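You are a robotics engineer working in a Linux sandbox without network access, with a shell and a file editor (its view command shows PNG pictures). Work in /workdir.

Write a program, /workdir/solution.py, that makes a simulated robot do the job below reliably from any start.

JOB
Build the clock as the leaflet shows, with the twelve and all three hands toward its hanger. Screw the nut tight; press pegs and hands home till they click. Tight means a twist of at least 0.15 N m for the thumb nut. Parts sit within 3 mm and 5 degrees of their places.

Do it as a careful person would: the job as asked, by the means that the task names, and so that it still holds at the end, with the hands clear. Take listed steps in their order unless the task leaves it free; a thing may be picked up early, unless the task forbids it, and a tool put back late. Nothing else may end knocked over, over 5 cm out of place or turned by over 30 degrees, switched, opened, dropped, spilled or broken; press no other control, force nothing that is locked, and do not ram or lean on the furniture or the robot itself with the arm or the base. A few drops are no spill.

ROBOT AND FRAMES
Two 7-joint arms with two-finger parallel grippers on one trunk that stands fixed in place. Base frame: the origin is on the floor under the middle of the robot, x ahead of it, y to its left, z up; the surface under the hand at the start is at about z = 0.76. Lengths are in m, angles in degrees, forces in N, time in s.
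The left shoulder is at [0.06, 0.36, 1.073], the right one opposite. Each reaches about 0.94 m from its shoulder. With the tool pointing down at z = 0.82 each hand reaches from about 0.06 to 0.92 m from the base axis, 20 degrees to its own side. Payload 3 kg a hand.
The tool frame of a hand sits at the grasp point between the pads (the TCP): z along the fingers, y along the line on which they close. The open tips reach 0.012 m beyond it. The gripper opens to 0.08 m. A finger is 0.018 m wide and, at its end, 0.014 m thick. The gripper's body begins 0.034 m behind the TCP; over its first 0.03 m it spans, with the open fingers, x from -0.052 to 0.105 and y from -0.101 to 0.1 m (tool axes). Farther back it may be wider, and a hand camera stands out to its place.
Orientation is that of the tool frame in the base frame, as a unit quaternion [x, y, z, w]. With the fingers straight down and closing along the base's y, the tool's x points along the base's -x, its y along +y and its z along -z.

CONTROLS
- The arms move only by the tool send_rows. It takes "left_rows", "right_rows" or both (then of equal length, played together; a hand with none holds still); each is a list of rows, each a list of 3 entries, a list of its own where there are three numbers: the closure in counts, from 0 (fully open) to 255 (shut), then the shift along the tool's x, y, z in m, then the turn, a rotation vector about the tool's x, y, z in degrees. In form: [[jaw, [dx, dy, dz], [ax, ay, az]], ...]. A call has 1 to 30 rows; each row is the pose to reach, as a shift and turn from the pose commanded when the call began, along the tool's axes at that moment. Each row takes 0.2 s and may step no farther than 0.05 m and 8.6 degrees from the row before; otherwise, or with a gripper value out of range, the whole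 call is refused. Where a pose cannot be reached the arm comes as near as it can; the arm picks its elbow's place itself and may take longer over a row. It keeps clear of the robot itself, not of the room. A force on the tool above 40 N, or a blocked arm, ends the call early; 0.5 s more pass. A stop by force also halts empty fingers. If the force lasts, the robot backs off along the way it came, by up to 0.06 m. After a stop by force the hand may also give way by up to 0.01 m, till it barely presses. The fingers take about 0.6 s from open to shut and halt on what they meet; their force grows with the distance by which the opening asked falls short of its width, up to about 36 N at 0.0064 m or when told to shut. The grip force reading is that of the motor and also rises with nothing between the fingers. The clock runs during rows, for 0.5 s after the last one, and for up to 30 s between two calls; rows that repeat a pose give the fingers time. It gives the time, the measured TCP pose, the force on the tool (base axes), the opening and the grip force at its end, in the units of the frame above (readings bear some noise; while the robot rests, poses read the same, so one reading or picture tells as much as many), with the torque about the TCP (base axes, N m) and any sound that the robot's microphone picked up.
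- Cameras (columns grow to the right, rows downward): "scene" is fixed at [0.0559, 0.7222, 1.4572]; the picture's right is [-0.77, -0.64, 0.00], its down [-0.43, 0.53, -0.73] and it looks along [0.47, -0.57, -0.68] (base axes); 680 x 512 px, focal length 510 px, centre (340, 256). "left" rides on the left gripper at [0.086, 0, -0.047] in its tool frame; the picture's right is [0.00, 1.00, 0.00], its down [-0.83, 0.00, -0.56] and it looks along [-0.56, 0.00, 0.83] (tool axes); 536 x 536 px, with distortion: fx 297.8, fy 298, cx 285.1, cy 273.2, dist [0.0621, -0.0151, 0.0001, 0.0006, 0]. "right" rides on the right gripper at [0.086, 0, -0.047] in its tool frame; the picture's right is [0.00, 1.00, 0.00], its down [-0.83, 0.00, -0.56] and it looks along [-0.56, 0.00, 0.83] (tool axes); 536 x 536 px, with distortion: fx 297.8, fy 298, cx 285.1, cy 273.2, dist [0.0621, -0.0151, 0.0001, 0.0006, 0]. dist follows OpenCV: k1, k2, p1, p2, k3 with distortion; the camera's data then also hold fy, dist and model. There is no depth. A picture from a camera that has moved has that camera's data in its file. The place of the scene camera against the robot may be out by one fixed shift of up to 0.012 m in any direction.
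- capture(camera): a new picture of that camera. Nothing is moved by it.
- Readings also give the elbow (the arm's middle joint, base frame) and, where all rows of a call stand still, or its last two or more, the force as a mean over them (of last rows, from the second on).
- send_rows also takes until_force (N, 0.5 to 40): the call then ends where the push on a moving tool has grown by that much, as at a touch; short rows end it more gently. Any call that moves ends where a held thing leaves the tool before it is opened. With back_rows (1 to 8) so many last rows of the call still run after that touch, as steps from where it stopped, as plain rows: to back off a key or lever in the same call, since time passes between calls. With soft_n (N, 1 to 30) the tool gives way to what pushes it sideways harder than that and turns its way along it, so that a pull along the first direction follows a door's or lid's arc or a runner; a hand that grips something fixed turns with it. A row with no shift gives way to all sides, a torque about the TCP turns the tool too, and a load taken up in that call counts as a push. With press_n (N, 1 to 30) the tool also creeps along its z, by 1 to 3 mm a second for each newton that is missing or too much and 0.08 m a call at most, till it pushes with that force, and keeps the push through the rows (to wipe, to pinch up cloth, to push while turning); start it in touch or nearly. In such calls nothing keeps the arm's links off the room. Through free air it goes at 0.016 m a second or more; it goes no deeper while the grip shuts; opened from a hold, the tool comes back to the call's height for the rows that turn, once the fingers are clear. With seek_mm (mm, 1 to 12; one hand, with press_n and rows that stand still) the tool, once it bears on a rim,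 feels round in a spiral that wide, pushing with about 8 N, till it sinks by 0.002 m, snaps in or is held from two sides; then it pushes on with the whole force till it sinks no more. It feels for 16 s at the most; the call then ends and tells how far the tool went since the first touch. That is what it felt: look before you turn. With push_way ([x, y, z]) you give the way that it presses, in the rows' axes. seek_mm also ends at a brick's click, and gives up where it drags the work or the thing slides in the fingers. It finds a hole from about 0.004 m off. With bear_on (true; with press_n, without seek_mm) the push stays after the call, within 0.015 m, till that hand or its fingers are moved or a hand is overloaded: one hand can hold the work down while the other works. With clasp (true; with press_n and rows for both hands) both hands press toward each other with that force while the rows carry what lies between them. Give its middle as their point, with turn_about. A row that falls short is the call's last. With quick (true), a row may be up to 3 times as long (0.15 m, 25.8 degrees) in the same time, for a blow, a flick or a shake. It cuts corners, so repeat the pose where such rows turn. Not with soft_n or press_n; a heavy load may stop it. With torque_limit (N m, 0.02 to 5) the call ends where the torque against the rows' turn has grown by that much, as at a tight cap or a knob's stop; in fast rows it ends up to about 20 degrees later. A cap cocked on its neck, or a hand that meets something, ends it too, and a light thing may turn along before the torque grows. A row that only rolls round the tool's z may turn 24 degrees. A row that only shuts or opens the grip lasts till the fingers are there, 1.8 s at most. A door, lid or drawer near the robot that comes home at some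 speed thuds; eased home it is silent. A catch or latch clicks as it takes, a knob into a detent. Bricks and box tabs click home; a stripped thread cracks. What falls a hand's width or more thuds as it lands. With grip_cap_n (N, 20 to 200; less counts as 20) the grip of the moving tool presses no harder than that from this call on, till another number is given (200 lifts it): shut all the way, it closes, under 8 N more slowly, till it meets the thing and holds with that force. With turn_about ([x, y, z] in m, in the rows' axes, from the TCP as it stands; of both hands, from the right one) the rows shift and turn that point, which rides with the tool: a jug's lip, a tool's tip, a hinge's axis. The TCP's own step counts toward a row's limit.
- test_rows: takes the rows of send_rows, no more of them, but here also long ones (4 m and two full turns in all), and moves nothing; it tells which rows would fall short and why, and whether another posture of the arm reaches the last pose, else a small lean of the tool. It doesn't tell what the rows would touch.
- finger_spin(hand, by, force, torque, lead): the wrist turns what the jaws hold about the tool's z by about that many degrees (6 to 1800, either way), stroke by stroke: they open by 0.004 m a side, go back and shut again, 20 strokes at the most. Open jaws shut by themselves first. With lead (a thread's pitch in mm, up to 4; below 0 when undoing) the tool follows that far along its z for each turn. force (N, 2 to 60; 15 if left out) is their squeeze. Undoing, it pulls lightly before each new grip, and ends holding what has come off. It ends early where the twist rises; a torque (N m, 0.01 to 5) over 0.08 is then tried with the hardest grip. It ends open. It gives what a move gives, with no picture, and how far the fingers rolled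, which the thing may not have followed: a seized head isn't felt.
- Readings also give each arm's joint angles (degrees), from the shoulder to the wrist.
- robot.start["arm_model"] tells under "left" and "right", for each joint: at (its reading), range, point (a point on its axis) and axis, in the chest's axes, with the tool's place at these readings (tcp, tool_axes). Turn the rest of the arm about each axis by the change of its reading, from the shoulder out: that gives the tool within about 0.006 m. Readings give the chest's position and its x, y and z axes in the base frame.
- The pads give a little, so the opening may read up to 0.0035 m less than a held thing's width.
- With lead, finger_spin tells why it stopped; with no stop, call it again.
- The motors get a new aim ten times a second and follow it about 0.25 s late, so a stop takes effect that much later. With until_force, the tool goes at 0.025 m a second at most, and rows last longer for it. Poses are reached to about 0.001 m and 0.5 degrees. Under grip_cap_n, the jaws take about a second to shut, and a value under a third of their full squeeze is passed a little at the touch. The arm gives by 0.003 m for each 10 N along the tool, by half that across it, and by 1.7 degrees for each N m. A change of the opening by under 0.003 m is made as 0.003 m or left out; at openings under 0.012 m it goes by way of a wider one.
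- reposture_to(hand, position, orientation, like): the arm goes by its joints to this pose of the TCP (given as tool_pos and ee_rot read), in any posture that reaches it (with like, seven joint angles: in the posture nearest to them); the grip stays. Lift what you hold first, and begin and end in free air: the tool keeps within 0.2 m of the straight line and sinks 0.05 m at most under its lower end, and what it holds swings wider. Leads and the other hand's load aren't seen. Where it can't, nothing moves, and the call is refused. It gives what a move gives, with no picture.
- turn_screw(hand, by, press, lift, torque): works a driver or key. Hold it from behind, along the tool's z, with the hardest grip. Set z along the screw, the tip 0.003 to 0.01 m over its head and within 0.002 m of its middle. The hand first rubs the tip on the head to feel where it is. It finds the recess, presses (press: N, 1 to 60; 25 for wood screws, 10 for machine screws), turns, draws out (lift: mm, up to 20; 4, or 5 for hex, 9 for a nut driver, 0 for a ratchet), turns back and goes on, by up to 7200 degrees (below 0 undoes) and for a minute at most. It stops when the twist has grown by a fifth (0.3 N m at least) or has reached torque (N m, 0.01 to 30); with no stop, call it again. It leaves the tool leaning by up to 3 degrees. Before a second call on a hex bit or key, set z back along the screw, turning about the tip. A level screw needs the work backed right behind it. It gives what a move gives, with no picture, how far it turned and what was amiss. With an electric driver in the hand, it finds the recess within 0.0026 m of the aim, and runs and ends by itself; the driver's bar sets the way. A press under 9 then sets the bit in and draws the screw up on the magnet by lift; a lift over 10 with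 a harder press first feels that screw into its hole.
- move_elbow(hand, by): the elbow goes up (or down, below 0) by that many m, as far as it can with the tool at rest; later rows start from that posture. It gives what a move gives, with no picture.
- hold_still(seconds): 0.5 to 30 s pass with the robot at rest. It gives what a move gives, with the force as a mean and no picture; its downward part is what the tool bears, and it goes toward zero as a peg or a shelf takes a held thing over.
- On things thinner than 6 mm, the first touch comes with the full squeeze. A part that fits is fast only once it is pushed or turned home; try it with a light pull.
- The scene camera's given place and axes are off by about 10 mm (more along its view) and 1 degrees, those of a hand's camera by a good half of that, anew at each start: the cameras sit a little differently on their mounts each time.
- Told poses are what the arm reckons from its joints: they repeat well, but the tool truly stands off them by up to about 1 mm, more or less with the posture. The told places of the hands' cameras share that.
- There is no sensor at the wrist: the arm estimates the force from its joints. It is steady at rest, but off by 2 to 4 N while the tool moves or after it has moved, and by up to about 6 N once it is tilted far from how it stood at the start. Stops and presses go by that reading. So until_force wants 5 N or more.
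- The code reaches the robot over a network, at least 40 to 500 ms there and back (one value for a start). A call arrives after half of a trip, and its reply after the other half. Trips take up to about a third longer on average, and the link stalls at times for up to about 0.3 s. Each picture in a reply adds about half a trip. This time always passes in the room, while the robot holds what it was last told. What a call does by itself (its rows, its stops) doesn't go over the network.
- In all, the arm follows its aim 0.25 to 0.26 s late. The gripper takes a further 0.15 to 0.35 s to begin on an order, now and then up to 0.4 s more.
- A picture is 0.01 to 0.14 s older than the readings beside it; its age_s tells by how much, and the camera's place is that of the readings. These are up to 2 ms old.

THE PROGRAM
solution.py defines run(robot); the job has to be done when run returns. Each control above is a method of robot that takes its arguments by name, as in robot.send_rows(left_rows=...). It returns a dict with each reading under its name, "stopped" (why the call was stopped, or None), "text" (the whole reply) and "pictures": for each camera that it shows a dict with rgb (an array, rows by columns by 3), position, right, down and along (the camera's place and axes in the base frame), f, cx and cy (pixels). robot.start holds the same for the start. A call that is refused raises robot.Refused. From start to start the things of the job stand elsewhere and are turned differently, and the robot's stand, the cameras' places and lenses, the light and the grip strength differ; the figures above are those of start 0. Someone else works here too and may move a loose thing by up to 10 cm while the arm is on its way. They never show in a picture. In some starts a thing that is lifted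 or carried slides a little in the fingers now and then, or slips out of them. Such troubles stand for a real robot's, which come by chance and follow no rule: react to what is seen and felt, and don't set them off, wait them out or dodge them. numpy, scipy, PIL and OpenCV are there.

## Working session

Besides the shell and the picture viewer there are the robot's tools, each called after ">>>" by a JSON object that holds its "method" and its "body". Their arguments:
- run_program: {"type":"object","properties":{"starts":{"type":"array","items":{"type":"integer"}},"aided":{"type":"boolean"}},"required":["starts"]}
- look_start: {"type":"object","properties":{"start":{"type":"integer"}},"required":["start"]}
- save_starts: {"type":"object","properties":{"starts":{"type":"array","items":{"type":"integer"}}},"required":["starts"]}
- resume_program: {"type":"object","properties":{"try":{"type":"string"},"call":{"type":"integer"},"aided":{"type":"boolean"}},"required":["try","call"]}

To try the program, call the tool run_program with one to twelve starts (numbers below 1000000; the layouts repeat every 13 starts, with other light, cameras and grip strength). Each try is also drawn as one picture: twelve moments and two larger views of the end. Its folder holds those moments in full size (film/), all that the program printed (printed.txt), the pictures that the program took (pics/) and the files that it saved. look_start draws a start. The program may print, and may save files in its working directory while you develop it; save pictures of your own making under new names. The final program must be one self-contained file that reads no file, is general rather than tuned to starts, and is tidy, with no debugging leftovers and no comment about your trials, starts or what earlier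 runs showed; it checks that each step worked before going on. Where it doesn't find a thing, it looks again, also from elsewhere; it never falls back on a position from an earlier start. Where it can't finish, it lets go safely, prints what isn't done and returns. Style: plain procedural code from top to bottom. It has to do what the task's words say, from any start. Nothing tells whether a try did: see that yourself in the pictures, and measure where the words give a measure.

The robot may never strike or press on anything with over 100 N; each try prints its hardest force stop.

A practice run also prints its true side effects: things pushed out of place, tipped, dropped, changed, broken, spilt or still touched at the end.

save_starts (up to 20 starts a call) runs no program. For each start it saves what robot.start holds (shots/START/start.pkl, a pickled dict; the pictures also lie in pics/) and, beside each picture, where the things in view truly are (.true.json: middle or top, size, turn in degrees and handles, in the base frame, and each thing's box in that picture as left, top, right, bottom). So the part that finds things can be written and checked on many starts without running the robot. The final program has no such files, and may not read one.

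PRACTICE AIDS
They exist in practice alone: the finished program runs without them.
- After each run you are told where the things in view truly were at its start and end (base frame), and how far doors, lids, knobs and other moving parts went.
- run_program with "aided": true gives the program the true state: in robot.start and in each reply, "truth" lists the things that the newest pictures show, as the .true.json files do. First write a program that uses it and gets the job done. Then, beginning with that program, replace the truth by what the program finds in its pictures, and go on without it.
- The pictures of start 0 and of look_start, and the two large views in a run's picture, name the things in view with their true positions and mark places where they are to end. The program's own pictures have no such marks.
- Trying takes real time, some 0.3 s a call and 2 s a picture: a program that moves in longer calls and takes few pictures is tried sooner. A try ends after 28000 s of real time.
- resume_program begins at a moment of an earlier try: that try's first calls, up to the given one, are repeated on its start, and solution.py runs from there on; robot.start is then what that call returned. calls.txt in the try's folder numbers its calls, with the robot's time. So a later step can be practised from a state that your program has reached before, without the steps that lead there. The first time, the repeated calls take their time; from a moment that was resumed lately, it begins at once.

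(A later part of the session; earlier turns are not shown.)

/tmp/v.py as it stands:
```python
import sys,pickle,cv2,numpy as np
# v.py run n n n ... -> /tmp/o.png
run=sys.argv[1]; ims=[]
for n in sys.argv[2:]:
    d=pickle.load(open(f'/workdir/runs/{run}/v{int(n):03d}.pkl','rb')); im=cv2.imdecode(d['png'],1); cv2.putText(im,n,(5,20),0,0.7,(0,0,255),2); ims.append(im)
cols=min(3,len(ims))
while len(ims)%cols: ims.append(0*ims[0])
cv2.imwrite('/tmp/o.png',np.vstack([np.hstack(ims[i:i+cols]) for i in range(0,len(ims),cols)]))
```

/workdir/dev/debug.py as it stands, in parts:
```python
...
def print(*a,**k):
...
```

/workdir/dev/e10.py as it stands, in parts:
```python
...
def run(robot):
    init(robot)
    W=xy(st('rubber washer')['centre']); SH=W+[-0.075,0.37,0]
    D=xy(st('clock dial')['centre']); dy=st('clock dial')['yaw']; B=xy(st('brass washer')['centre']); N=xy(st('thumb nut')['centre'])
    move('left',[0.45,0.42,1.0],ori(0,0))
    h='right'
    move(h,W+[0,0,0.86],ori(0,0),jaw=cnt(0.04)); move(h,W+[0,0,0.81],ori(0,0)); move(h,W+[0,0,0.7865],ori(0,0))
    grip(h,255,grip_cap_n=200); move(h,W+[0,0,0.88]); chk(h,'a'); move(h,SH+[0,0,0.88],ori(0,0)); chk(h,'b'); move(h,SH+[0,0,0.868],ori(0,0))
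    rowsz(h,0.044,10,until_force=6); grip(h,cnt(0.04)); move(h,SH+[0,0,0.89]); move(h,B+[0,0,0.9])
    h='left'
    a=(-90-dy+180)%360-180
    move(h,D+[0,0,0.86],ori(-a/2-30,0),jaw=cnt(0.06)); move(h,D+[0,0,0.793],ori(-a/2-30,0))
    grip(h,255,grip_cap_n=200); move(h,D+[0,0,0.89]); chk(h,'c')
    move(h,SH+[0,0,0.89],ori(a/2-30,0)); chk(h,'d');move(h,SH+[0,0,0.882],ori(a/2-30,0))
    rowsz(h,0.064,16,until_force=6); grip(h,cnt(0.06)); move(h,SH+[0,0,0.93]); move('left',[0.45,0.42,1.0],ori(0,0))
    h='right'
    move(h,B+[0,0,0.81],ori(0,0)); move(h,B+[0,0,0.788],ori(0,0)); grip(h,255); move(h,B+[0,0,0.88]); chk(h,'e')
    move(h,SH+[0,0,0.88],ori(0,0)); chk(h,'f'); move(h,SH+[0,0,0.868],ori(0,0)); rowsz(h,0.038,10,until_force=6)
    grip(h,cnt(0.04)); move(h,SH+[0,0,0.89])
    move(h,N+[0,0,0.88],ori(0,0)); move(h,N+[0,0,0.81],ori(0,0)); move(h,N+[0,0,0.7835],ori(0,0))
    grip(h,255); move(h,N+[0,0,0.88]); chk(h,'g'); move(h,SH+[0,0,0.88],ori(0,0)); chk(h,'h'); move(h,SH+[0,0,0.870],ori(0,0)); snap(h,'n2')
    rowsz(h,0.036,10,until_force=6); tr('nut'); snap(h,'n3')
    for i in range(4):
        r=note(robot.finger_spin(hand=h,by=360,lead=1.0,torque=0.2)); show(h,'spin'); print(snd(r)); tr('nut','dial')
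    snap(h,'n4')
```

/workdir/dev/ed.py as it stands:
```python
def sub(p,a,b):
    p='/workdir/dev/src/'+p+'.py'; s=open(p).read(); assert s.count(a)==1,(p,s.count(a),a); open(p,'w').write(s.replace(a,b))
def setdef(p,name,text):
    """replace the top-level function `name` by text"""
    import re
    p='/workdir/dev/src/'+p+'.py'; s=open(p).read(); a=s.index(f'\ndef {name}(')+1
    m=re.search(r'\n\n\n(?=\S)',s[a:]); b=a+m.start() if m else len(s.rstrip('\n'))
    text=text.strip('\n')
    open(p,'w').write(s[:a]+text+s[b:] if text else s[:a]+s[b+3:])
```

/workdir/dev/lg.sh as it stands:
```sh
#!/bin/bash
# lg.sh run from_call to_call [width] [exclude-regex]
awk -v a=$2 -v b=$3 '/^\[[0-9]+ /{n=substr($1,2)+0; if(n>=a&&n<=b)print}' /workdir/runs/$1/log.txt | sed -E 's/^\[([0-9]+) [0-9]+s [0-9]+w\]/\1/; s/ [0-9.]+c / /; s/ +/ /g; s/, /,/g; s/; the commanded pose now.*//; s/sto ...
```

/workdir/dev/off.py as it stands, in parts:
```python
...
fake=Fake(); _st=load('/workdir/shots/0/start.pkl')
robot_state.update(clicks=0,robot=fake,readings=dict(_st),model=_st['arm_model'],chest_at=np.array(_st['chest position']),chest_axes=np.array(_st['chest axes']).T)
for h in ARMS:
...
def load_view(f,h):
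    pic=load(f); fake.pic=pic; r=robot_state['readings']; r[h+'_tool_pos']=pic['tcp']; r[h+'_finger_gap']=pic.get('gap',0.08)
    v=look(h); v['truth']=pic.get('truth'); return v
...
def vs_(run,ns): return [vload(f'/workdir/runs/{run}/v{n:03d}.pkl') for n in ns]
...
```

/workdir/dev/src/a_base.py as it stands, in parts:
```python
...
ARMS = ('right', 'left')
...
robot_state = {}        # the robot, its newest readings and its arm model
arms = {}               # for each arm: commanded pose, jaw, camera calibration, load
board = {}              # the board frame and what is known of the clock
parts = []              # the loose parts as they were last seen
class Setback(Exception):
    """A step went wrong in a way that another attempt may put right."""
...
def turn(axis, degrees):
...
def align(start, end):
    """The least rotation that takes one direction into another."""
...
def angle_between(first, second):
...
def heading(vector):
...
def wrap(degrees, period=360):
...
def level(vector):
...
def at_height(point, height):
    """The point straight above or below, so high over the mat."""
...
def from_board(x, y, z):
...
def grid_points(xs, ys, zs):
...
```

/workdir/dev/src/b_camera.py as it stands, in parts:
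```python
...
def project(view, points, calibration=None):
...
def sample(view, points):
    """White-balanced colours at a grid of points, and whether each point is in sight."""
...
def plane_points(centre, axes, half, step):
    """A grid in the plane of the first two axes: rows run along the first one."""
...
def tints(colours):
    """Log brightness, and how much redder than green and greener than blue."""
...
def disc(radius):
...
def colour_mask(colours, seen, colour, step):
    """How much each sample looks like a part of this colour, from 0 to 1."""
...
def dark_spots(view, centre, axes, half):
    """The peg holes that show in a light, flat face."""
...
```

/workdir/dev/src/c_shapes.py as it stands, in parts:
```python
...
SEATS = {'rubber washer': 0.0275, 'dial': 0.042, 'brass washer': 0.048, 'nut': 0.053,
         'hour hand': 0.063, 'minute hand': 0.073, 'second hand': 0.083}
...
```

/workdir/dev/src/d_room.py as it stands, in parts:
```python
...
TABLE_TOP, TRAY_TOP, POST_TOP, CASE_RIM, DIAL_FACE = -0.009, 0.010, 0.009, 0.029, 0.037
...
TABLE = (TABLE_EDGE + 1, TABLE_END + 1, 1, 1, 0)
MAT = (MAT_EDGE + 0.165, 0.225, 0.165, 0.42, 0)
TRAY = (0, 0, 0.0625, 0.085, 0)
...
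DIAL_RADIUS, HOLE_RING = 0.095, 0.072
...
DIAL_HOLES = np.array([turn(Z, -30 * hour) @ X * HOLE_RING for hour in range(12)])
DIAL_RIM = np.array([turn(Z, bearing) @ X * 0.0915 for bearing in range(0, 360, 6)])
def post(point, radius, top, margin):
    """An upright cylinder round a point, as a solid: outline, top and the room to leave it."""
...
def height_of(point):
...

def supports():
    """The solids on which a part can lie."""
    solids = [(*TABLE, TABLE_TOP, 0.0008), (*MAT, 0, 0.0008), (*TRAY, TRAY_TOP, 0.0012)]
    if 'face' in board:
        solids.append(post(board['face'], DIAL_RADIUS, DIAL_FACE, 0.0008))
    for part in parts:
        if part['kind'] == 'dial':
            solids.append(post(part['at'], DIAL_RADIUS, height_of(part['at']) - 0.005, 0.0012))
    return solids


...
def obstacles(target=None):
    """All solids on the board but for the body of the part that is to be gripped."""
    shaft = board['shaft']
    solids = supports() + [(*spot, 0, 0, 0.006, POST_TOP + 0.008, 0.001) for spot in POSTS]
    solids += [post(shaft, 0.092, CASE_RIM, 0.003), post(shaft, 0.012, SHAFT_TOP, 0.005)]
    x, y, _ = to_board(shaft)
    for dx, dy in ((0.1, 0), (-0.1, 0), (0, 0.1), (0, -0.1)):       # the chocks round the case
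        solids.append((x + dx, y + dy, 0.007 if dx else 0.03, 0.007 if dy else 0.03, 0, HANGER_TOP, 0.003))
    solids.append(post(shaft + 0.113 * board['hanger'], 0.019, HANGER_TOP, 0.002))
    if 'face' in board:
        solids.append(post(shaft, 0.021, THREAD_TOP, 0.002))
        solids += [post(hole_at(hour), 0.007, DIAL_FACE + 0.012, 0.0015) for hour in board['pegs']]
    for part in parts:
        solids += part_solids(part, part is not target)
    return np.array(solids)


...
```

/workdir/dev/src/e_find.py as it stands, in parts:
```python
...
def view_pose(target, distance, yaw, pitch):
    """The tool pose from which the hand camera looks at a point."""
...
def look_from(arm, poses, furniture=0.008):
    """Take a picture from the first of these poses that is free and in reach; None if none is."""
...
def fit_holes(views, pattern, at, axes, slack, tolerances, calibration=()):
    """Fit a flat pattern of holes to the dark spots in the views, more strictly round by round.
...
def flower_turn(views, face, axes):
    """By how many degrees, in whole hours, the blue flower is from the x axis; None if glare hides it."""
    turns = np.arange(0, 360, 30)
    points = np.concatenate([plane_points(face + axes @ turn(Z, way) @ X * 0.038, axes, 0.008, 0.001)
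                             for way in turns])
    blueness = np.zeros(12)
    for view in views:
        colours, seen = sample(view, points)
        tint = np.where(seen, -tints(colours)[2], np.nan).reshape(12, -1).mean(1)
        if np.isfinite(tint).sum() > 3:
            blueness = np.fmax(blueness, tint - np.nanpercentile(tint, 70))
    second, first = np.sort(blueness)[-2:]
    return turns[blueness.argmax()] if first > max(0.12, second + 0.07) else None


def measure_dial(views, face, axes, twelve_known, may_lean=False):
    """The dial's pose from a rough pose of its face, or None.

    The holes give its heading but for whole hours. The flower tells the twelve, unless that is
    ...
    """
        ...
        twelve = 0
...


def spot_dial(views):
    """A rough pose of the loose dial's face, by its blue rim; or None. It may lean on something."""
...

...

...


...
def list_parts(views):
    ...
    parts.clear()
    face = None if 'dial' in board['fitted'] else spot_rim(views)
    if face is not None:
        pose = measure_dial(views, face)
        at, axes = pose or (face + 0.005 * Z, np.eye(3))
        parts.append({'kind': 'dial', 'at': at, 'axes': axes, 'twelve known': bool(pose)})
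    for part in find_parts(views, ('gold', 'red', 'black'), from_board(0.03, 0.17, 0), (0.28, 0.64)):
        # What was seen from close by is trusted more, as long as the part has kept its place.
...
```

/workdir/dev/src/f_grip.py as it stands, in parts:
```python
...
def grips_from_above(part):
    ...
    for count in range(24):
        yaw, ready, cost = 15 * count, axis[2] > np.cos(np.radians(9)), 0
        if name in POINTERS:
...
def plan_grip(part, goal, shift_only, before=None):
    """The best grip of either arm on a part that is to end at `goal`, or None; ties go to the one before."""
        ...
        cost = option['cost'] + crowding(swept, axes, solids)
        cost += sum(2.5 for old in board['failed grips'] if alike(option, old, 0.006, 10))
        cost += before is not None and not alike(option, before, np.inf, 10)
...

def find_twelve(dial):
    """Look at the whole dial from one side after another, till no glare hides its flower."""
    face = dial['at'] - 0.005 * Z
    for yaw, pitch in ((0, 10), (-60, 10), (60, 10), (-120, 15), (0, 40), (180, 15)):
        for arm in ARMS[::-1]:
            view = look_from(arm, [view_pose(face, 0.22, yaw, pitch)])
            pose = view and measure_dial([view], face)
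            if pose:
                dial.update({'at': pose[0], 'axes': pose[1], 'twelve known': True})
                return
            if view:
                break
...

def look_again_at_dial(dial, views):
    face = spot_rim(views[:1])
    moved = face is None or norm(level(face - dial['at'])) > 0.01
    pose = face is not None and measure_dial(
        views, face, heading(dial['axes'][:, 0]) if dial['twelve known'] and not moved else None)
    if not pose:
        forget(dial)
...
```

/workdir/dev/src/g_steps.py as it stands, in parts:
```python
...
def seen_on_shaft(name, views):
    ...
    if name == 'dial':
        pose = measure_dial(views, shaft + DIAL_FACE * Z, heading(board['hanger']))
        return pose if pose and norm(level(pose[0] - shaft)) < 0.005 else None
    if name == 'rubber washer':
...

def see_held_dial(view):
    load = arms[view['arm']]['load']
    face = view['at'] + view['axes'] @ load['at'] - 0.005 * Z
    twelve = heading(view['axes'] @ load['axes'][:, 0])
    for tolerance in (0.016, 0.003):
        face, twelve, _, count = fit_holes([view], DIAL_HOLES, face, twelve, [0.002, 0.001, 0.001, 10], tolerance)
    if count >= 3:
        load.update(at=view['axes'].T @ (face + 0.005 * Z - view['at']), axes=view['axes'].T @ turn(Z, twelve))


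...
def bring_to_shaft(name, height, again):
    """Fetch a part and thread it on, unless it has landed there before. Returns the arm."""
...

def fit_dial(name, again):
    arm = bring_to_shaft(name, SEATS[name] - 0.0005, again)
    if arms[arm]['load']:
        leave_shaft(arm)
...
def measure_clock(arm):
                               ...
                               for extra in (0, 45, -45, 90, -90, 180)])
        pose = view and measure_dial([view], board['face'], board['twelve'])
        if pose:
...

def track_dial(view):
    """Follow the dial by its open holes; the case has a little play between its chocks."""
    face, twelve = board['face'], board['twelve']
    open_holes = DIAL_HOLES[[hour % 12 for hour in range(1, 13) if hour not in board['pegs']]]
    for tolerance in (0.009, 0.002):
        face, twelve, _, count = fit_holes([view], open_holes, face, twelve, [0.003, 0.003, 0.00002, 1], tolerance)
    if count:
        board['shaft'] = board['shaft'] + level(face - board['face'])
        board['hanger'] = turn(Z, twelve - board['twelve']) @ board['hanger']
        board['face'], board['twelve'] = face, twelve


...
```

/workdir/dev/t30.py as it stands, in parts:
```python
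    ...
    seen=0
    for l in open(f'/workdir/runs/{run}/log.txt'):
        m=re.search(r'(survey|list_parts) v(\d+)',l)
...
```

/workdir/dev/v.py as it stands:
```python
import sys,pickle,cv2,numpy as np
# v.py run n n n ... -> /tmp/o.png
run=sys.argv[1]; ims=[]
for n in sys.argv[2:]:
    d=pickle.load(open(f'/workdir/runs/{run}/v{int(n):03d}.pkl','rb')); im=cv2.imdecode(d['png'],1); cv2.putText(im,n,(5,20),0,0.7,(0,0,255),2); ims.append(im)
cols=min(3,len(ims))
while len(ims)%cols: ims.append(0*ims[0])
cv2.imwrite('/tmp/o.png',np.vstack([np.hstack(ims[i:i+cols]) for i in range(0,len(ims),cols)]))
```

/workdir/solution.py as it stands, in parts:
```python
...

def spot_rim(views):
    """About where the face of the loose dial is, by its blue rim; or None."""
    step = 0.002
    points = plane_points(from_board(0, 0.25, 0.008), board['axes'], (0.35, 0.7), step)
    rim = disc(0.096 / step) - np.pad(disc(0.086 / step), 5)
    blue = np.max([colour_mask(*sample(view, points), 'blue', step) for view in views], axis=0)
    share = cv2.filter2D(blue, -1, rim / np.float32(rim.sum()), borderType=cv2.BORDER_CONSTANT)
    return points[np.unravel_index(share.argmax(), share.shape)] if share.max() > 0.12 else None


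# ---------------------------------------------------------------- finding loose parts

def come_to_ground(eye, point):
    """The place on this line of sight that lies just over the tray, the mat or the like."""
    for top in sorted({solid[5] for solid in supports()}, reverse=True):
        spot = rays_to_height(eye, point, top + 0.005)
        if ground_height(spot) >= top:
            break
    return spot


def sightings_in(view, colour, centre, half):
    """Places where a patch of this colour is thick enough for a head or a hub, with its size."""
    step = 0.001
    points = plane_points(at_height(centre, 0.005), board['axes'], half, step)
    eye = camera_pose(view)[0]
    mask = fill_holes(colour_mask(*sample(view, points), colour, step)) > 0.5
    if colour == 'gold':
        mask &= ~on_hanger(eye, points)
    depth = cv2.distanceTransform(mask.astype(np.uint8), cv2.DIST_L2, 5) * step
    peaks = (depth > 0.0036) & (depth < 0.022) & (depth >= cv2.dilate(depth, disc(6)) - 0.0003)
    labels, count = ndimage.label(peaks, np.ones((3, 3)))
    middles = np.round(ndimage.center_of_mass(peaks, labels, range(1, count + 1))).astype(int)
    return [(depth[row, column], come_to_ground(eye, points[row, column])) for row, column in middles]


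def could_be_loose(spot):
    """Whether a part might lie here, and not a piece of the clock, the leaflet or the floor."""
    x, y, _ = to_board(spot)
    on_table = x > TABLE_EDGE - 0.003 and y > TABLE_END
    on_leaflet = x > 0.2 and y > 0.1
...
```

```bash
cd /workdir/dev; python - <<'E'
exec(open('ed.py').read())
setdef('e_find','measure_dial','''
def fit_dial_face(views, face, axes, lean):
    """Fit the dial's holes from a rough pose of its face. Returns how many agree, and that pose."""
    spots = [(spot - face) @ axes for view in views for spot in dark_spots(view, face, axes, 0.09)]
    phases = [np.exp(12j * np.radians(heading(spot))) for spot in spots if abs(norm(spot) - HOLE_RING) < 0.012]
    axes = axes @ turn(Z, np.angle(np.sum(phases), deg=True) / 12)
    face, axes, _, count = fit_holes(views, DIAL_HOLES, face, axes, [0.02, 0.02, 0.005, lean, lean, 20], (0.016, 0.003))
    return count, face, axes if angle_between(axes[:, 2], Z) > 2 else align(axes[:, 2], Z) @ axes


def dial_pose(views, face, axes, expected):
    """The pose of the dial with its x toward the twelve, or None.

    The holes give its heading but for whole hours. The flower tells the twelve, or else the
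    direction that is expected.
    """
    twelve = flower_turn(views, face, axes)
    if twelve is None and expected is not None and abs(wrap(heading(expected @ axes), 30)) < 6:
        twelve = 30 * round(heading(expected @ axes) / 30)
    return None if twelve is None else (face + 0.005 * axes[:, 2], axes @ turn(Z, twelve))


def dial_on_shaft(views):
    count, face, axes = fit_dial_face(views, at_height(board['shaft'], DIAL_FACE), np.eye(3), 0)
    return dial_pose(views, face, axes, board['hanger']) if count >= 6 else None
''')
setdef('e_find','spot_dial','''
def spot_rim(views):
    """About where the face of the loose dial is, by its blue rim; or None."""
    step = 0.002
    points = plane_points(from_board(0, 0.25, 0.008), board['axes'], (0.35, 0.7), step)
    rim = disc(0.096 / step) - np.pad(disc(0.086 / step), 5)
    blue = np.max([colour_mask(*sample(view, points), 'blue', step) for view in views], axis=0)
    share = cv2.filter2D(blue, -1, rim / np.float32(rim.sum()), borderType=cv2.BORDER_CONSTANT)
    return points[np.unravel_index(share.argmax(), share.shape)] if share.max() > 0.1 else None


def fit_rim(views, middle):
    """A rough pose of the dial's face near this place, in case it leans on something."""
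    gaps = []       # for each pixel, how far it is from the middle of a blue band
    for view in views:
        blue = np.uint8(colour_mask(view['rgb'] * arms[view['arm']]['balance'], view['open'], 'blue', 0.002) > 0.5)
        outside, inside = (cv2.distanceTransform(mask, cv2.DIST_L2, 5) for mask in (1 - blue, blue))
        gaps.append(np.where(view['open'], np.maximum(outside - inside + 3, 0), 10))

    def misses(change):
        rim = DIAL_RIM @ turn([*change[3:], 0], 1).T + middle + change[:3]
        return np.concatenate([ndimage.map_coordinates(gap, project(view, rim).T[::-1], order=1, cval=10)
                               for view, gap in zip(views, gaps)])

    fit = min((least_squares(misses, [x, y, 0.04, *lean], loss='cauchy', f_scale=6, x_scale=[0.01] * 3 + [5] * 2,
                             bounds=([-0.12, -0.12, -0.01, -40, -40], [0.12, 0.12, 0.09, 40, 40]))
               for x, y, _ in grid_points([-0.03, 0.03], [-0.03, 0.03], [0])
               for lean in ((20, 0), (0, 20), (-20, 0), (0, -20))), key=lambda fit: fit.cost)
    return middle + fit.x[:3], turn([*fit.x[3:], 0], 1)


def find_dial(views, before=None):
    """The loose dial as a part, or None. `before` is how it was last seen."""
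    starts = [(before['at'] - 0.005 * before['axes'][:, 2], before['axes'])] if before else []
    middle = spot_rim(views)
    if middle is not None:
        starts += [(middle, np.eye(3)), fit_rim(views, middle)]
    if not starts:
        return None
    count, face, axes = max((fit_dial_face(views, *start, 5) for start in starts), key=lambda fit: fit[0])
    if count < 6:
        return {'kind': 'dial', 'at': starts[0][0] + 0.005 * Z, 'axes': starts[0][1], 'twelve known': False}
    unmoved = before and before['twelve known'] and norm(face - starts[0][0]) < 0.01
    pose = dial_pose(views, face, axes, before['axes'][:, 0] if unmoved else None)
    at, axes = pose or (face + 0.005 * axes[:, 2], axes)
    return {'kind': 'dial', 'at': at, 'axes': axes, 'twelve known': bool(pose)}
''')
sub('e_find','''    face = None if 'dial' in board['fitted'] else spot_rim(views)
    if face is not None:
        pose = measure_dial(views, face)
        at, axes = pose or (face + 0.005 * Z, np.eye(3))
        parts.append({'kind': 'dial', 'at': at, 'axes': axes, 'twelve known': bool(pose)})
''','''    dial = 'dial' not in board['fitted'] and find_dial(views)
    if dial and not (norm(level(dial['at'] - board['shaft'])) < 0.005 and dial['axes'][2, 2] > 0.997):
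        parts.append(dial)
''')
setdef('f_grip','find_twelve','''
def find_twelve(dial):
    """Look at the whole dial from one side after another, till no glare hides its flower."""
    for yaw, pitch in ((0, 10), (-60, 10), (60, 10), (-120, 15), (0, 40), (180, 15)):
        poses = [view_pose(dial['at'], 0.22, yaw, pitch)]
        view = look_from('left', poses) or look_from('right', poses)
        dial.update(view and find_dial([view], dial) or {})
        if dial['twelve known']:
            return
    raise Setback('the twelve of the dial does not show')
''')
setdef('f_grip','look_again_at_dial','''
def look_again_at_dial(dial, views):
    dial.update(find_dial(views, dial))
    if not dial['twelve known']:
        raise Setback('the dial is not where it was')
''')
sub('g_steps','''        pose = measure_dial(views, shaft + DIAL_FACE * Z, heading(board['hanger']))
''','''        pose = dial_on_shaft(views)
''')
setdef('g_steps','see_held_dial','''
def see_held_dial(view):
    load = arms[view['arm']]['load']
    face = view['at'] + view['axes'] @ load['at'] - 0.005 * Z
    axes = turn(Z, heading(view['axes'] @ load['axes'][:, 0]))
    face, axes, _, count = fit_holes([view], DIAL_HOLES, face, axes, [0.002, 0.001, 0.001, 0, 0, 10], (0.016, 0.003))
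    if count >= 3:
        load.update(at=view['axes'].T @ (face + 0.005 * Z - view['at']), axes=view['axes'].T @ axes)
''')
sub('g_steps',"pose = view and measure_dial([view], board['face'], board['twelve'])","pose = view and dial_on_shaft([view])")
setdef('g_steps','track_dial','''
def track_dial(view):
    """Follow the dial by its open holes; the case has a little play between its chocks."""
    open_holes = DIAL_HOLES[[hour % 12 for hour in range(1, 13) if hour not in board['pegs']]]
    face, axes, _, count = fit_holes([view], open_holes, board['face'], turn(Z, board['twelve']),
                                     [0.003, 0.003, 0, 0, 0, 1], (0.009, 0.002))
    if count:
        board['shaft'] = board['shaft'] + level(face - board['face'])
        board['hanger'] = turn(Z, heading(axes[:, 0]) - board['twelve']) @ board['hanger']
        board['face'], board['twelve'] = face, heading(axes[:, 0])
''')
sub('g_steps','''def fit_dial(name, again):
    arm = bring_to_shaft(name, SEATS[name] - 0.0005, again)''','''def fit_dial(name, again):
    lies_loose = any(part['kind'] == name for part in parts)
    arm = bring_to_shaft(name, SEATS[name] - 0.0005, again and not lies_loose)''')
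setdef('d_room','supports','''
def supports(target=None):
    """The solids on which a part can lie. A leaning dial counts at its highest, unless it is to be gripped."""
    solids = [(*TABLE, TABLE_TOP, 0.0008), (*MAT, 0, 0.0008), (*TRAY, TRAY_TOP, 0.0012)]
    if 'face' in board:
        solids.append(post(board['face'], DIAL_RADIUS, DIAL_FACE, 0.0008))
    for part in parts:
        if part['kind'] == 'dial':
            rise = DIAL_RADIUS * norm(part['axes'][:2, 2]) * (-1 if part is target else 1)
            solids.append(post(part['at'], DIAL_RADIUS, height_of(part['at']) - 0.005 + rise, 0.0012))
    return solids
''')
sub('d_room',"solids = supports() + [","solids = supports(target) + [")
sub('f_grip',"axis[2] > np.cos(np.radians(9)), 0","axis[2] > np.cos(np.radians(9)) or name == 'dial', 0")
E
cat > t32.py <<'E'
exec(open('off.py').read())
import re
def rep(tag,vs,before=None):
    t0=time.process_time(); p=find_dial(vs,before); T=[t for v in vs for t in v['truth'] if 'clock dial' in t['name']]
    if not T: print(tag,'no truth'); return p
    t=T[-1]
    if not p: print(tag,'NONE'); return
    ax=p['axes']; print(tag,f"e{((p['at']-0.004*ax[:,2]-t['centre'])*1000).round(1)} tilt{angle_between(ax[:,2],Z):.1f}/{t['tilt']} yaw{wrap(heading(ax[:,0])-90-t['yaw']):.1f}",p['twelve known'],'%.1fc'%(time.process_time()-t0),end=' | ' if before is None or tag=='far' else '\n'); return p
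if sys.argv[1]=='x':
    b=rep('survey',vs_('039_start142',range(29,34))); print()
    for n in (31,32,36,37,38,39,40,41): rep(n,vs_('039_start142',[n])); rep('',vs_('039_start142',[n]),b)
    vs_('039_start142',[34]); parts[:]=[p for p in parts if p['kind']!='dial']+[b]; board['failed grips']=[]
    for h in ARMS: robot_state['readings'][h+'_finger_gap']=0.08
    g=plan_grip(b,board['shaft'],False); print({k:g[k] for k in ('arm','use','cost','at')},g['axes'][:,2],b['axes'][:,2])
else:
  for run in sys.argv[1:]:
    b=rep(run[-3:],vs_(run,range(16,21)))
    ns=[int(x) for x in re.findall(r'look_again_at_dial v(\d+)',open(f'/workdir/runs/{run}/log.txt').read())][:2]
    if ns: b=rep('far',vs_(run,ns[:1]),b); rep('both',vs_(run,ns),b)
E
python t32.py x; python t32.py 039_start1{37,38,39,40,41,43,44,45,46,47,48} 037_start1{25,26,27,28,29,30,35,36} 2>&1 | cut -c1-220
```

```text
137 e[ 0.  -0.5  1.4] tilt0.0/0 yaw-90.3 False 1.4c | far e[-0.3 -0.3  1.3] tilt0.0/0 yaw-0.3 True 0.4c | both e[ 0.5 -0.6  1.3] tilt0.0/0 yaw-0.3 True 0.7c
138 e[-0.3 -0.4  1.9] tilt0.0/0 yaw-0.0 True 1.7c | far e[-1.  -0.8  1.7] tilt0.0/0 yaw-0.1 True 0.4c | both e[-0.3 -0.7  1.3] tilt0.0/0 yaw-0.1 True 0.7c
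139 e[-0.2  0.   0.9] tilt0.0/0 yaw-0.2 True 1.9c | far e[-0.4  0.1  0.7] tilt0.0/0 yaw-0.0 True 0.6c | both e[-0.1 -0.   1.2] tilt0.0/0 yaw-0.0 True 0.6c
140 e[ 0.1 -0.6  0.6] tilt0.0/0 yaw-0.2 True 1.2c | far e[-0.3 -0.5  1.3] tilt0.0/0 yaw-0.2 True 0.4c | both e[ 0.1 -0.2  0.9] tilt0.0/0 yaw-0.2 True 0.7c
141 e[0.3 0.2 1.2] tilt0.0/0 yaw-0.2 True 1.5c | far e[-0.1  0.2  1.3] tilt0.0/0 yaw119.9 True 0.4c | both e[0.4 0.3 1.2] tilt0.0/0 yaw-0.1 True 0.7c
143 e[ 0.3 -0.3  0.9] tilt0.0/0 yaw-0.0 True 1.9c | far e[ 0.2 -0.1  0.9] tilt0.0/0 yaw-0.0 True 0.4c | both e[ 0.1 -0.2  1.1] tilt0.0/0 yaw0.0 True 0.8c
144 e[ 0.9 -0.5  0.8] tilt0.0/0 yaw-0.1 True 1.2c | far e[ 0.7 -0.1  0.7] tilt0.0/0 yaw-0.1 True 0.4c | both e[ 0.4 -0.3  1. ] tilt0.0/0 yaw-0.1 True 0.7c
145 e[0.5 0.1 1.1] tilt0.0/0 yaw-0.5 True 1.3c | far e[-0.3  0.2  0.9] tilt0.0/0 yaw-0.5 True 0.4c | both e[-0.1  0.1  1.1] tilt0.0/0 yaw-0.5 True 0.7c
146 e[ 0.6 -0.3  0.7] tilt0.0/0 yaw-0.5 True 1.1c | far e[ 0.2 -0.6  1. ] tilt0.0/0 yaw-0.4 True 0.4c | both e[ 0.2 -0.2  1. ] tilt0.0/0 yaw-0.4 True 0.6c
147 e[-0.8 -0.7  1.1] tilt0.0/0 yaw-0.0 True 1.2c | far e[-1.1 -0.1  1.1] tilt0.0/0 yaw-0.0 True 0.4c | both e[-0.4 -0.5  1.2] tilt0.0/0 yaw-0.0 True 0.7c
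148 e[ 0.  -0.3  0.8] tilt0.0/0 yaw-0.1 True 1.3c | far e[-0.6 -0.3  1.3] tilt0.0/0 yaw0.0 True 0.6c | both e[-0.3 -0.1  1.2] tilt0.0/0 yaw-0.0 True 0.7c
125 e[ 0.1 -0.7  0.5] tilt0.0/0 yaw-0.1 True 1.2c | far e[-0.4 -0.6  1.1] tilt0.0/0 yaw-0.0 True 0.4c | both e[-0.  -0.6  1.3] tilt0.0/0 yaw-0.0 True 0.7c
126 e[-0.4 -0.2  0.9] tilt0.0/0 yaw-0.1 True 1.2c | far e[-0.4 -0.4  0.9] tilt0.0/0 yaw-0.0 True 0.4c | both e[-0.2  0.   0.7] tilt0.0/0 yaw-0.1 True 0.7c
127 e[ 0.3 -0.5  1. ] tilt0.0/0 yaw-0.1 True 2.0c | far e[-0.3  0.1  1.4] tilt0.0/0 yaw-0.1 True 0.4c | both e[-0.1  0.1  1.3] tilt0.0/0 yaw-0.1 True 0.9c
128 e[-0.1  0.4  1.1] tilt0.0/0 yaw-0.1 True 1.3c | far e[-0.6  0.3  1.3] tilt0.0/0 yaw-0.2 True 0.4c | both e[-0.2 -0.   1.1] tilt0.0/0 yaw-0.1 True 0.7c
129 e[0.1 0.2 0.8] tilt0.0/0 yaw-0.1 True 1.5c | far e[-0.6 -0.2  1.1] tilt0.0/0 yaw-0.1 True 0.4c | both e[-0.3  0.2  1.2] tilt0.0/0 yaw-0.1 True 0.7c
130 e[-0.3  0.1  1.3] tilt0.0/0 yaw0.0 True 1.3c | far e[-0.3  0.5  1.1] tilt0.0/0 yaw0.0 True 0.6c | both e[ 0.4 -0.1  1. ] tilt0.0/0 yaw-0.0 True 0.7c
135 e[ 0.3 -0.6  0.9] tilt0.0/0 yaw-0.1 True 1.2c | far e[-0.7 -0.6  1.1] tilt0.0/0 yaw-0.1 True 0.4c | both e[-0.4 -0.6  1.3] tilt0.0/0 yaw-0.1 True 0.7c
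136 e[ 0.2 -0.6  1.3] tilt0.0/0 yaw-0.3 True 1.3c | far e[-0.   0.1  1.1] tilt0.0/0 yaw-0.3 True 0.4c | both e[ 0.1 -0.5  1.2] tilt0.0/0 yaw-0.3 True 0.8c
scipy/optimize/_lsq/least_squares.py:235: RuntimeWarning: overflow encountered in square
  z = (f / f_scale) ** 2
scipy/optimize/_lsq/common.py:725: RuntimeWarning: overflow encountered in square
  J_scale = rho[1] + 2 * rho[2] * f**2
scipy/optimize/_lsq/common.py:725: RuntimeWarning: invalid value encountered in multiply
  J_scale = rho[1] + 2 * rho[2] * f**2
Traceback (most recent call last):
  File "/workdir/dev/t32.py", line 10, in <module>
    b=rep('survey',vs_('039_start142',range(29,34))); print()
  File "/workdir/dev/t32.py", line 4, in rep
    t0=time.process_time(); p=find_dial(vs,before); T=[t for v in vs for t in v['truth'] if 'clock dial' in t['name']]
                              ~~~~~~~~~^^^^^^^^^^^
  File "/workdir/dev/src/e_find.py", line 266, in find_dial
    starts += [(middle, np.eye(3)), fit_rim(views, middle)]
                                    ~~~~~~~^^^^^^^^^^^^^^^
  File "/workdir/dev/src/e_find.py", line 254, in fit_rim
    fit = min((least_squares(misses, [x, y, 0.04, *lean], loss='cauchy', f_scale=6, x_scale=[0.01] * 3 + [5] * 2,
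  File "/workdir/dev/src/e_find.py", line 254, in <genexpr>
    fit = min((least_squares(misses, [x, y, 0.04, *lean], loss='cauchy', f_scale=6, x_scale=[0.01] * 3 + [5] * 2,
               ~~~~~~~~~~~~~^^^^^^^^^^^^^^^^^^^^^^^^^^^^^^^^^^^^^^^^^^^^^^^^^^^^^^^^^^^^^^^^^^^^^^^^^^^^^^^^^^^^^
ValueError: array must not contain infs or NaNs
```

```bash
cd /workdir/dev; python - <<'E'
exec(open('ed.py').read())
sub('e_find',"np.maximum(outside - inside + 3, 0), 10))","np.clip(outside - inside + 3, 0, 200), 10))")
E
python t32.py x 2>&1 | cut -c1-200; grep look_again_at ../runs/039_start141/log.txt | cut -c1-150; n=$(grep -m1 -oP 'look_again_at_dial v\K\d+' ../runs/039_start141/log.txt); python v.py 039_start141 $n $((n+1)) $((n+2))
```

```text
survey e[-0.   0.6  1.3] tilt28.7/28 yaw-6.6 True 1.4c | 
31 e[0.  1.1 0.4] tilt28.4/28 yaw-6.6 True 0.4c |  e[-0.   1.1  0.4] tilt28.4/28 yaw-6.6 True 0.4c
32 e[  8.9 -34.7 -44. ] tilt0.0/28 yaw-7.0 False 0.3c |  e[0.2 0.4 0.4] tilt28.6/28 yaw-6.6 True 0.4c
36 e[0.3 0.9 0.9] tilt28.5/28 yaw-6.6 True 0.3c |  e[0.3 0.8 0.9] tilt28.5/28 yaw-6.6 True 0.4c
37 e[0.2 0.4 1.4] tilt28.3/28 yaw-6.5 True 0.3c |  e[0.2 0.4 1.4] tilt28.3/28 yaw-6.5 True 0.4c
38 e[-25.1  49.3 -44. ] tilt0.0/28 yaw-7.0 False 0.3c |  e[0.2 1.2 0.9] tilt28.6/28 yaw-6.7 True 0.4c
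39 e[-43.1 -66.7 -44. ] tilt0.0/28 yaw-7.0 False 0.3c |  e[-0.3  0.2  1.1] tilt28.1/28 yaw-6.5 True 0.4c
40 e[1.1 0.7 0.9] tilt28.5/28 yaw-6.5 True 0.4c |  e[1.1 0.7 0.9] tilt28.5/28 yaw-6.5 True 0.4c
41 e[-0.6  0.9  1. ] tilt28.1/28 yaw-6.6 True 0.3c |  e[-0.6  0.9  1. ] tilt28.1/28 yaw-6.6 True 0.4c
{'arm': 'left', 'use': 'fit', 'cost': np.float64(0.29408852874432956), 'at': array([0.5148, 0.0687, 0.8365])} [-0.2544 -0.407  -0.8773] [0.2544 0.407  0.8773]
[87 151s 226w] look_again_at_dial v29 0.1c dial b[-33.0, 478.2, 14.2] up1.00 hd-52.1 err[-0.1, 0.3, 1.2] true yaw-172 tilt0
[90 156s 233w] look_again_at_dial v30 0.2c dial b[-32.5, 478.2, 14.2] up1.00 hd-172.1 err[0.4, 0.3, 1.2] true yaw-172 tilt0
```

View /tmp/o.png

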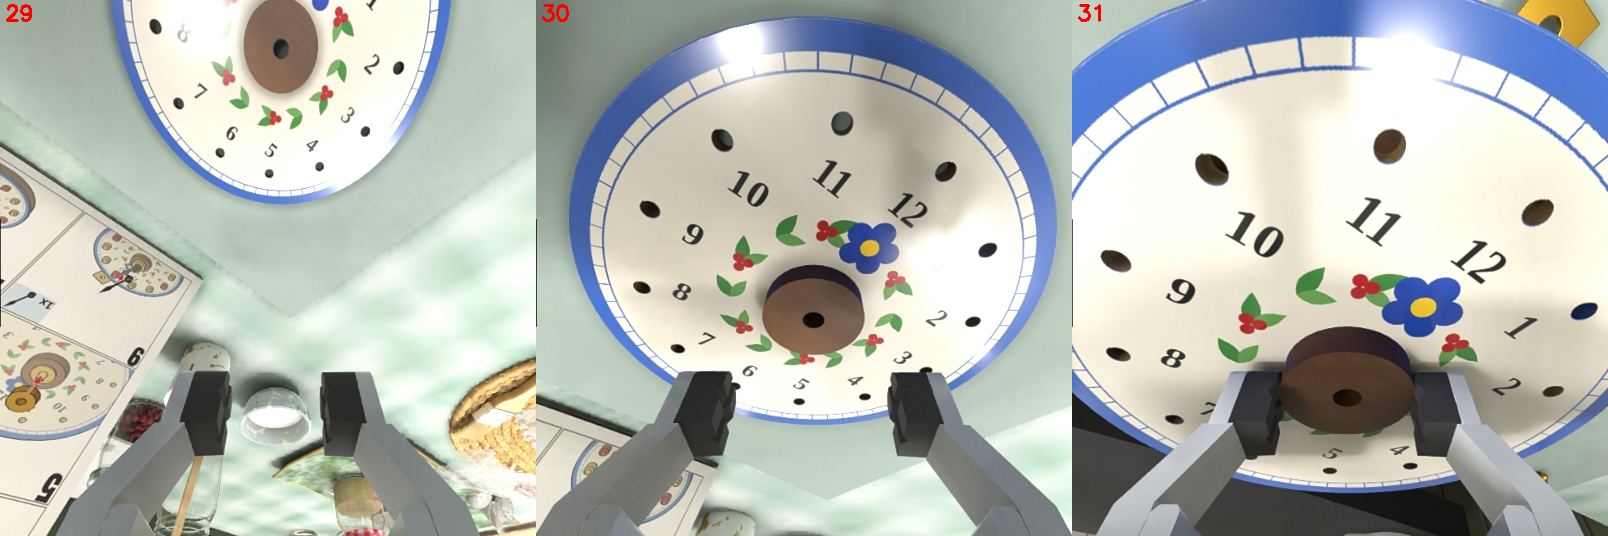

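```bash
cd /workdir/dev; cat > t33.py <<'E'
exec(open('off.py').read())
import re
R=[]
for run in sys.argv[1:]:
    log=open(f'/workdir/runs/{run}/log.txt').read()
    ns=[19,20]+[int(x) for x in re.findall(r'(?:look_again_at_dial|measure_clock) v(\d+)',log)]
    for x in re.findall(r'seen_on_shaft v(\d+) \S+ dial',log): ns+=[int(x)-1,int(x)]
    for n in ns:
        v=vs_(run,[n])[0]; T=[t for t in v['truth'] if 'clock dial' in t['name']]
        if not T or T[0]['tilt']>3: continue
        t=T[0]; face=np.array(t['centre'])-0.001*Z; axes=turn(Z,t['yaw']+90)
        points = np.concatenate([plane_points(face + axes @ turn(Z, way) @ X * 0.038, axes, 0.008, 0.001) for way in range(0,360,30)])
        colours, seen = sample(v, points); out=[]
        for mode in (0,1):
            tt=-tints(colours)[2]
            if mode: tint=np.nanpercentile(np.where(seen,tt,np.nan).reshape(12,-1),80,axis=1); tint[seen.reshape(12,-1).mean(1)<0.9]=np.nan
            else: tint=np.where(seen,tt,np.nan).reshape(12,-1).mean(1)
            if np.isfinite(tint).sum()<=3: break
            b=tint-np.nanpercentile(tint,70); out+=[b[0],np.nanmax(b[1:])]
        else: R.append((run[-3:],n,*np.round(out,2)))
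for k in (2,4):
    print('true lowest',[(r[0],r[1],float(r[k])) for r in sorted([r for r in R if np.isfinite(r[k])],key=lambda r:r[k])[:10]])
    print('false highest',[(r[0],r[1],float(r[k+1]),float(r[k])) for r in sorted(R,key=lambda r:-r[k+1])[:10]])
print(len(R))
E
python t33.py $(cd ../runs; ls -d 039_* 037_* 032_*) 2>&1 | grep -v Warn | tail -6
```

```text
  return fnb._ureduce(a,
true lowest [('141', 19, 0.0), ('138', 19, 0.009999999776482582), ('135', 19, 0.019999999552965164), ('148', 19, 0.019999999552965164), ('139', 19, 0.029999999329447746), ('125', 19, 0.03999999910593033), ('130', 19, 0.03999999910593033), ('140', 19, 0.03999999910593033), ('117', 19, 0.05000000074505806), ('128', 19, 0.05000000074505806)]
false highest [('125', 38, 0.20000000298023224, 0.27000001072883606), ('140', 30, 0.1599999964237213, 0.20000000298023224), ('121', 28, 0.14000000059604645, 0.38999998569488525), ('127', 31, 0.14000000059604645, 0.20999999344348907), ('141', 33, 0.14000000059604645, 0.20000000298023224), ('128', 33, 0.12999999523162842, 0.3199999928474426), ('135', 37, 0.12999999523162842, 0.23999999463558197), ('141', 29, 0.12999999523162842, nan), ('120', 37, 0.11999999731779099, 0.2199999988079071), ('122', 28, 0.10999999940395355, 0.27000001072883606)]
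true lowest [('124', 63, 0.0), ('125', 19, 0.0), ('135', 19, 0.0), ('139', 19, 0.0), ('148', 19, 0.0), ('140', 19, 0.009999999776482582), ('141', 19, 0.009999999776482582), ('138', 19, 0.019999999552965164), ('117', 19, 0.05999999865889549), ('128', 19, 0.05999999865889549)]
false highest [('125', 38, 0.12999999523162842, 0.30000001192092896), ('140', 30, 0.10000000149011612, 0.2199999988079071), ('125', 34, 0.09000000357627869, nan), ('119', 38, 0.07999999821186066, nan), ('126', 30, 0.07999999821186066, 0.5), ('127', 31, 0.07999999821186066, 0.28999999165534973), ('129', 31, 0.07999999821186066, 0.75), ('130', 39, 0.07999999821186066, 0.6800000071525574), ('121', 30, 0.07000000029802322, 0.7900000214576721), ('122', 28, 0.07000000029802322, 0.4000000059604645)]
195
```

```bash
cd /workdir/dev; python - <<'E'
exec(open('ed.py').read())
sub('e_find','''        tint = np.where(seen, -tints(colours)[2], np.nan).reshape(12, -1).mean(1)
        if np.isfinite(tint).sum() > 3:
            blueness = np.fmax(blueness, tint - np.nanpercentile(tint, 70))
''','''        tint, shown = np.percentile(-tints(colours)[2].reshape(12, -1), 80, axis=1), seen.reshape(12, -1).all(1)
        if shown.sum() > 3:
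            blueness = np.maximum(blueness, shown * (tint - np.percentile(tint[shown], 70)))
''')
sub('e_find',"first > max(0.12, second + 0.07)","first > max(0.15, second + 0.08)")
E
python t32.py 039_start1{37,38,39,40,41,43,44,45,46,47,48} 037_start1{25,26,27,28,29,30,35,36} 2>&1 | sed -E 's/e\[[^]]*\] tilt0.0\/0//g'| cut -c1-120; ./lg.sh 039_start147 622 640 220; ./lg.sh 039_start147 662 680 220;  ./lg.sh 039_start137 266 272 220
```

```text
137  yaw-90.3 False 1.3c | far  yaw-0.3 True 0.3c | both  yaw-0.3 True 0.6c
138  yaw-0.0 True 1.5c | far  yaw-0.1 True 0.3c | both  yaw-0.1 True 0.6c
139  yaw-0.2 True 1.8c | far  yaw-0.0 True 0.6c | both  yaw-0.0 True 0.6c
140  yaw-0.2 True 1.2c | far  yaw-0.2 True 0.4c | both  yaw-0.2 True 0.6c
141  yaw-0.2 True 1.4c | far  yaw-0.1 True 0.4c | both  yaw-0.1 True 0.7c
143  yaw-0.0 True 1.8c | far  yaw-0.0 True 0.4c | both  yaw0.0 True 0.8c
144  yaw-0.1 True 1.2c | far  yaw-0.1 True 0.4c | both  yaw-0.1 True 0.7c
145  yaw-0.5 True 1.3c | far  yaw-0.5 True 0.4c | both  yaw-0.5 True 0.7c
146  yaw-0.5 True 1.1c | far  yaw-0.4 True 0.4c | both  yaw-0.4 True 0.6c
147  yaw-0.0 True 1.1c | far  yaw-0.0 True 0.4c | both  yaw-0.0 True 0.7c
148  yaw-0.1 True 1.3c | far  yaw0.0 True 0.6c | both  yaw-0.0 True 0.6c
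125  yaw-0.1 True 1.2c | far  yaw-0.0 True 0.4c | both  yaw-0.0 True 0.7c
126  yaw-0.1 True 1.2c | far  yaw-0.0 True 0.4c | both  yaw-0.1 True 0.7c
127  yaw-0.1 True 2.0c | far  yaw-0.1 True 0.4c | both  yaw-0.1 True 0.9c
128  yaw-0.1 True 1.2c | far  yaw-0.2 True 0.4c | both  yaw-0.1 True 0.7c
129  yaw-0.1 True 1.4c | far  yaw-0.1 True 0.4c | both  yaw-0.1 True 0.7c
130  yaw0.0 True 1.2c | far  yaw0.0 True 0.6c | both  yaw-0.0 True 0.7c
135  yaw-0.1 True 1.1c | far  yaw-0.1 True 0.4c | both  yaw-0.1 True 0.7c
136  yaw-0.3 True 1.3c | far  yaw-0.3 True 0.4c | both  yaw-0.3 True 0.8c
622 pick_up v127 right fit gap 0.0134
625 prior right hold[0.0,0.0,9.0] ax[-0. 0. -1.] hour hand b[-61.7,224.6,107.9] up1.00 hd0.7
625 see_load v128 right hold[-0.2,0.0,8.0] ax[-0. 0. -1.] hour hand b[-61.9,224.6,108.9] up1.00 hd-0.3
627 locate_shaft v129 True [0.4193 0.0001 0.7696]
629 prior right hold[-0.2,0.0,8.0] ax[-0. 0. -1.] hour hand b[-60.3,225.8,107.3] up1.00 hd0.8
629 see_load v130 right hold[-0.2,0.0,7.6] ax[ 0. 0. -1.] hour hand b[-60.3,225.8,107.7] up1.00 hd0.3
631 right {uf6} [0.4203,0.0003,0.8421] F [-0.5,-1.0,-1.2] gap 0.0134 ["TOUCH r9
632 right {'press_n': 22} [0.4208,0.0,0.8391] F [-2.0,-0.4,0.3] gap 0.0134 ['stopped in row 3 (right hand): the force on the tool passed its limit at 40 N (the readings are from after the stop); the commanded pose is now
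638 locate_shaft v132 False [0.4193 0.0001 0.7696]
638 seen_on_shaft v132 hour hand b[-59.8,225.7,64.5] up1.00 hd1.7
662 prior left hold[0.0,0.0,9.0] ax[-0. 0. -1.] minute hand b[-59.7,225.4,108.4] up1.00 hd0.6
662 see_load v138 left hold[-0.4,-0.1,7.1] ax[-0. 0. -1.] minute hand b[-59.3,225.4,110.3] up1.00 hd1.0
664 locate_shaft v139 True [0.4206 0.0005 0.7694]
666 prior left hold[-0.4,-0.1,7.1] ax[-0. 0. -1.] minute hand b[-59.3,226.1,108.0] up1.00 hd0.7
666 see_load v140 left hold[-0.4,-0.3,7.0] ax[-0. 0. -1.] minute hand b[-59.2,225.9,108.1] up1.00 hd1.3
668 left {uf6} [0.4205,-0.0001,0.8598] F [-0.2,1.9,-0.9] gap 0.0134 ["TOUCH r5
669 left {'press_n': 9,'seek_mm': 2} [0.4209,0.0001,0.8517] F [0.3,1.2,-0.1] gap 0.0134 ['the left tool went since the first touch: [0.0004,0.0002,-0.0081]','stopped in row 3 (left hand): it sank and bears again,or is he
671 left {'press_n': 22} [0.4212,0.0001,0.8496] F [0.0,1.1,2.6] gap 0.0134 ['stopped in row 3 (left hand): the force on the tool passed its limit at 40 N (the readings are from after the stop); the commanded pose is now 
677 locate_shaft v142 True [0.4215 0.0002 0.7691]
677 seen_on_shaft v142 minute hand b[-58.0,225.4,75.4] up0.99 hd-1.8
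266 track_dial v71 [0.57 0.0994 0.8061] -0.65
266 see_tip v71 left hold[-2.2,0.2,6.7] ax[-0.09 -0. -1. ] red peg b[-66.3,141.7,50.1] up1.00 hd72.2 err[-1.1,-2.3,0.6] true yaw75 tilt1 true peg-hole[-11.1,0.7,0.9] mine tip-hole[-11.7,0.7,0.9]
269 left {'press_n': 7} [0.5709,0.0292,0.8242] F [-2.8,0.6,5.2] gap 0.0126 []
269 touch_with_peg v71 0.8242 miss[-0.1,0.6,1.4]
270 left {'press_n': 22} [0.5713,0.0293,0.8186] F [-1.0,-0.9,-0.2] gap 0.0126 ['heard: snap','stopped in row 3 (left hand): the force on the tool passed its limit at 40 N (the readings are from after the stop); the comma
272 attempt v71 ==== set_peg 3 True
272 plan_grip v71 left shift c17.0 [-42,-12,-12] b[145.8,233.8,9.4] w0.006 o0.014
```

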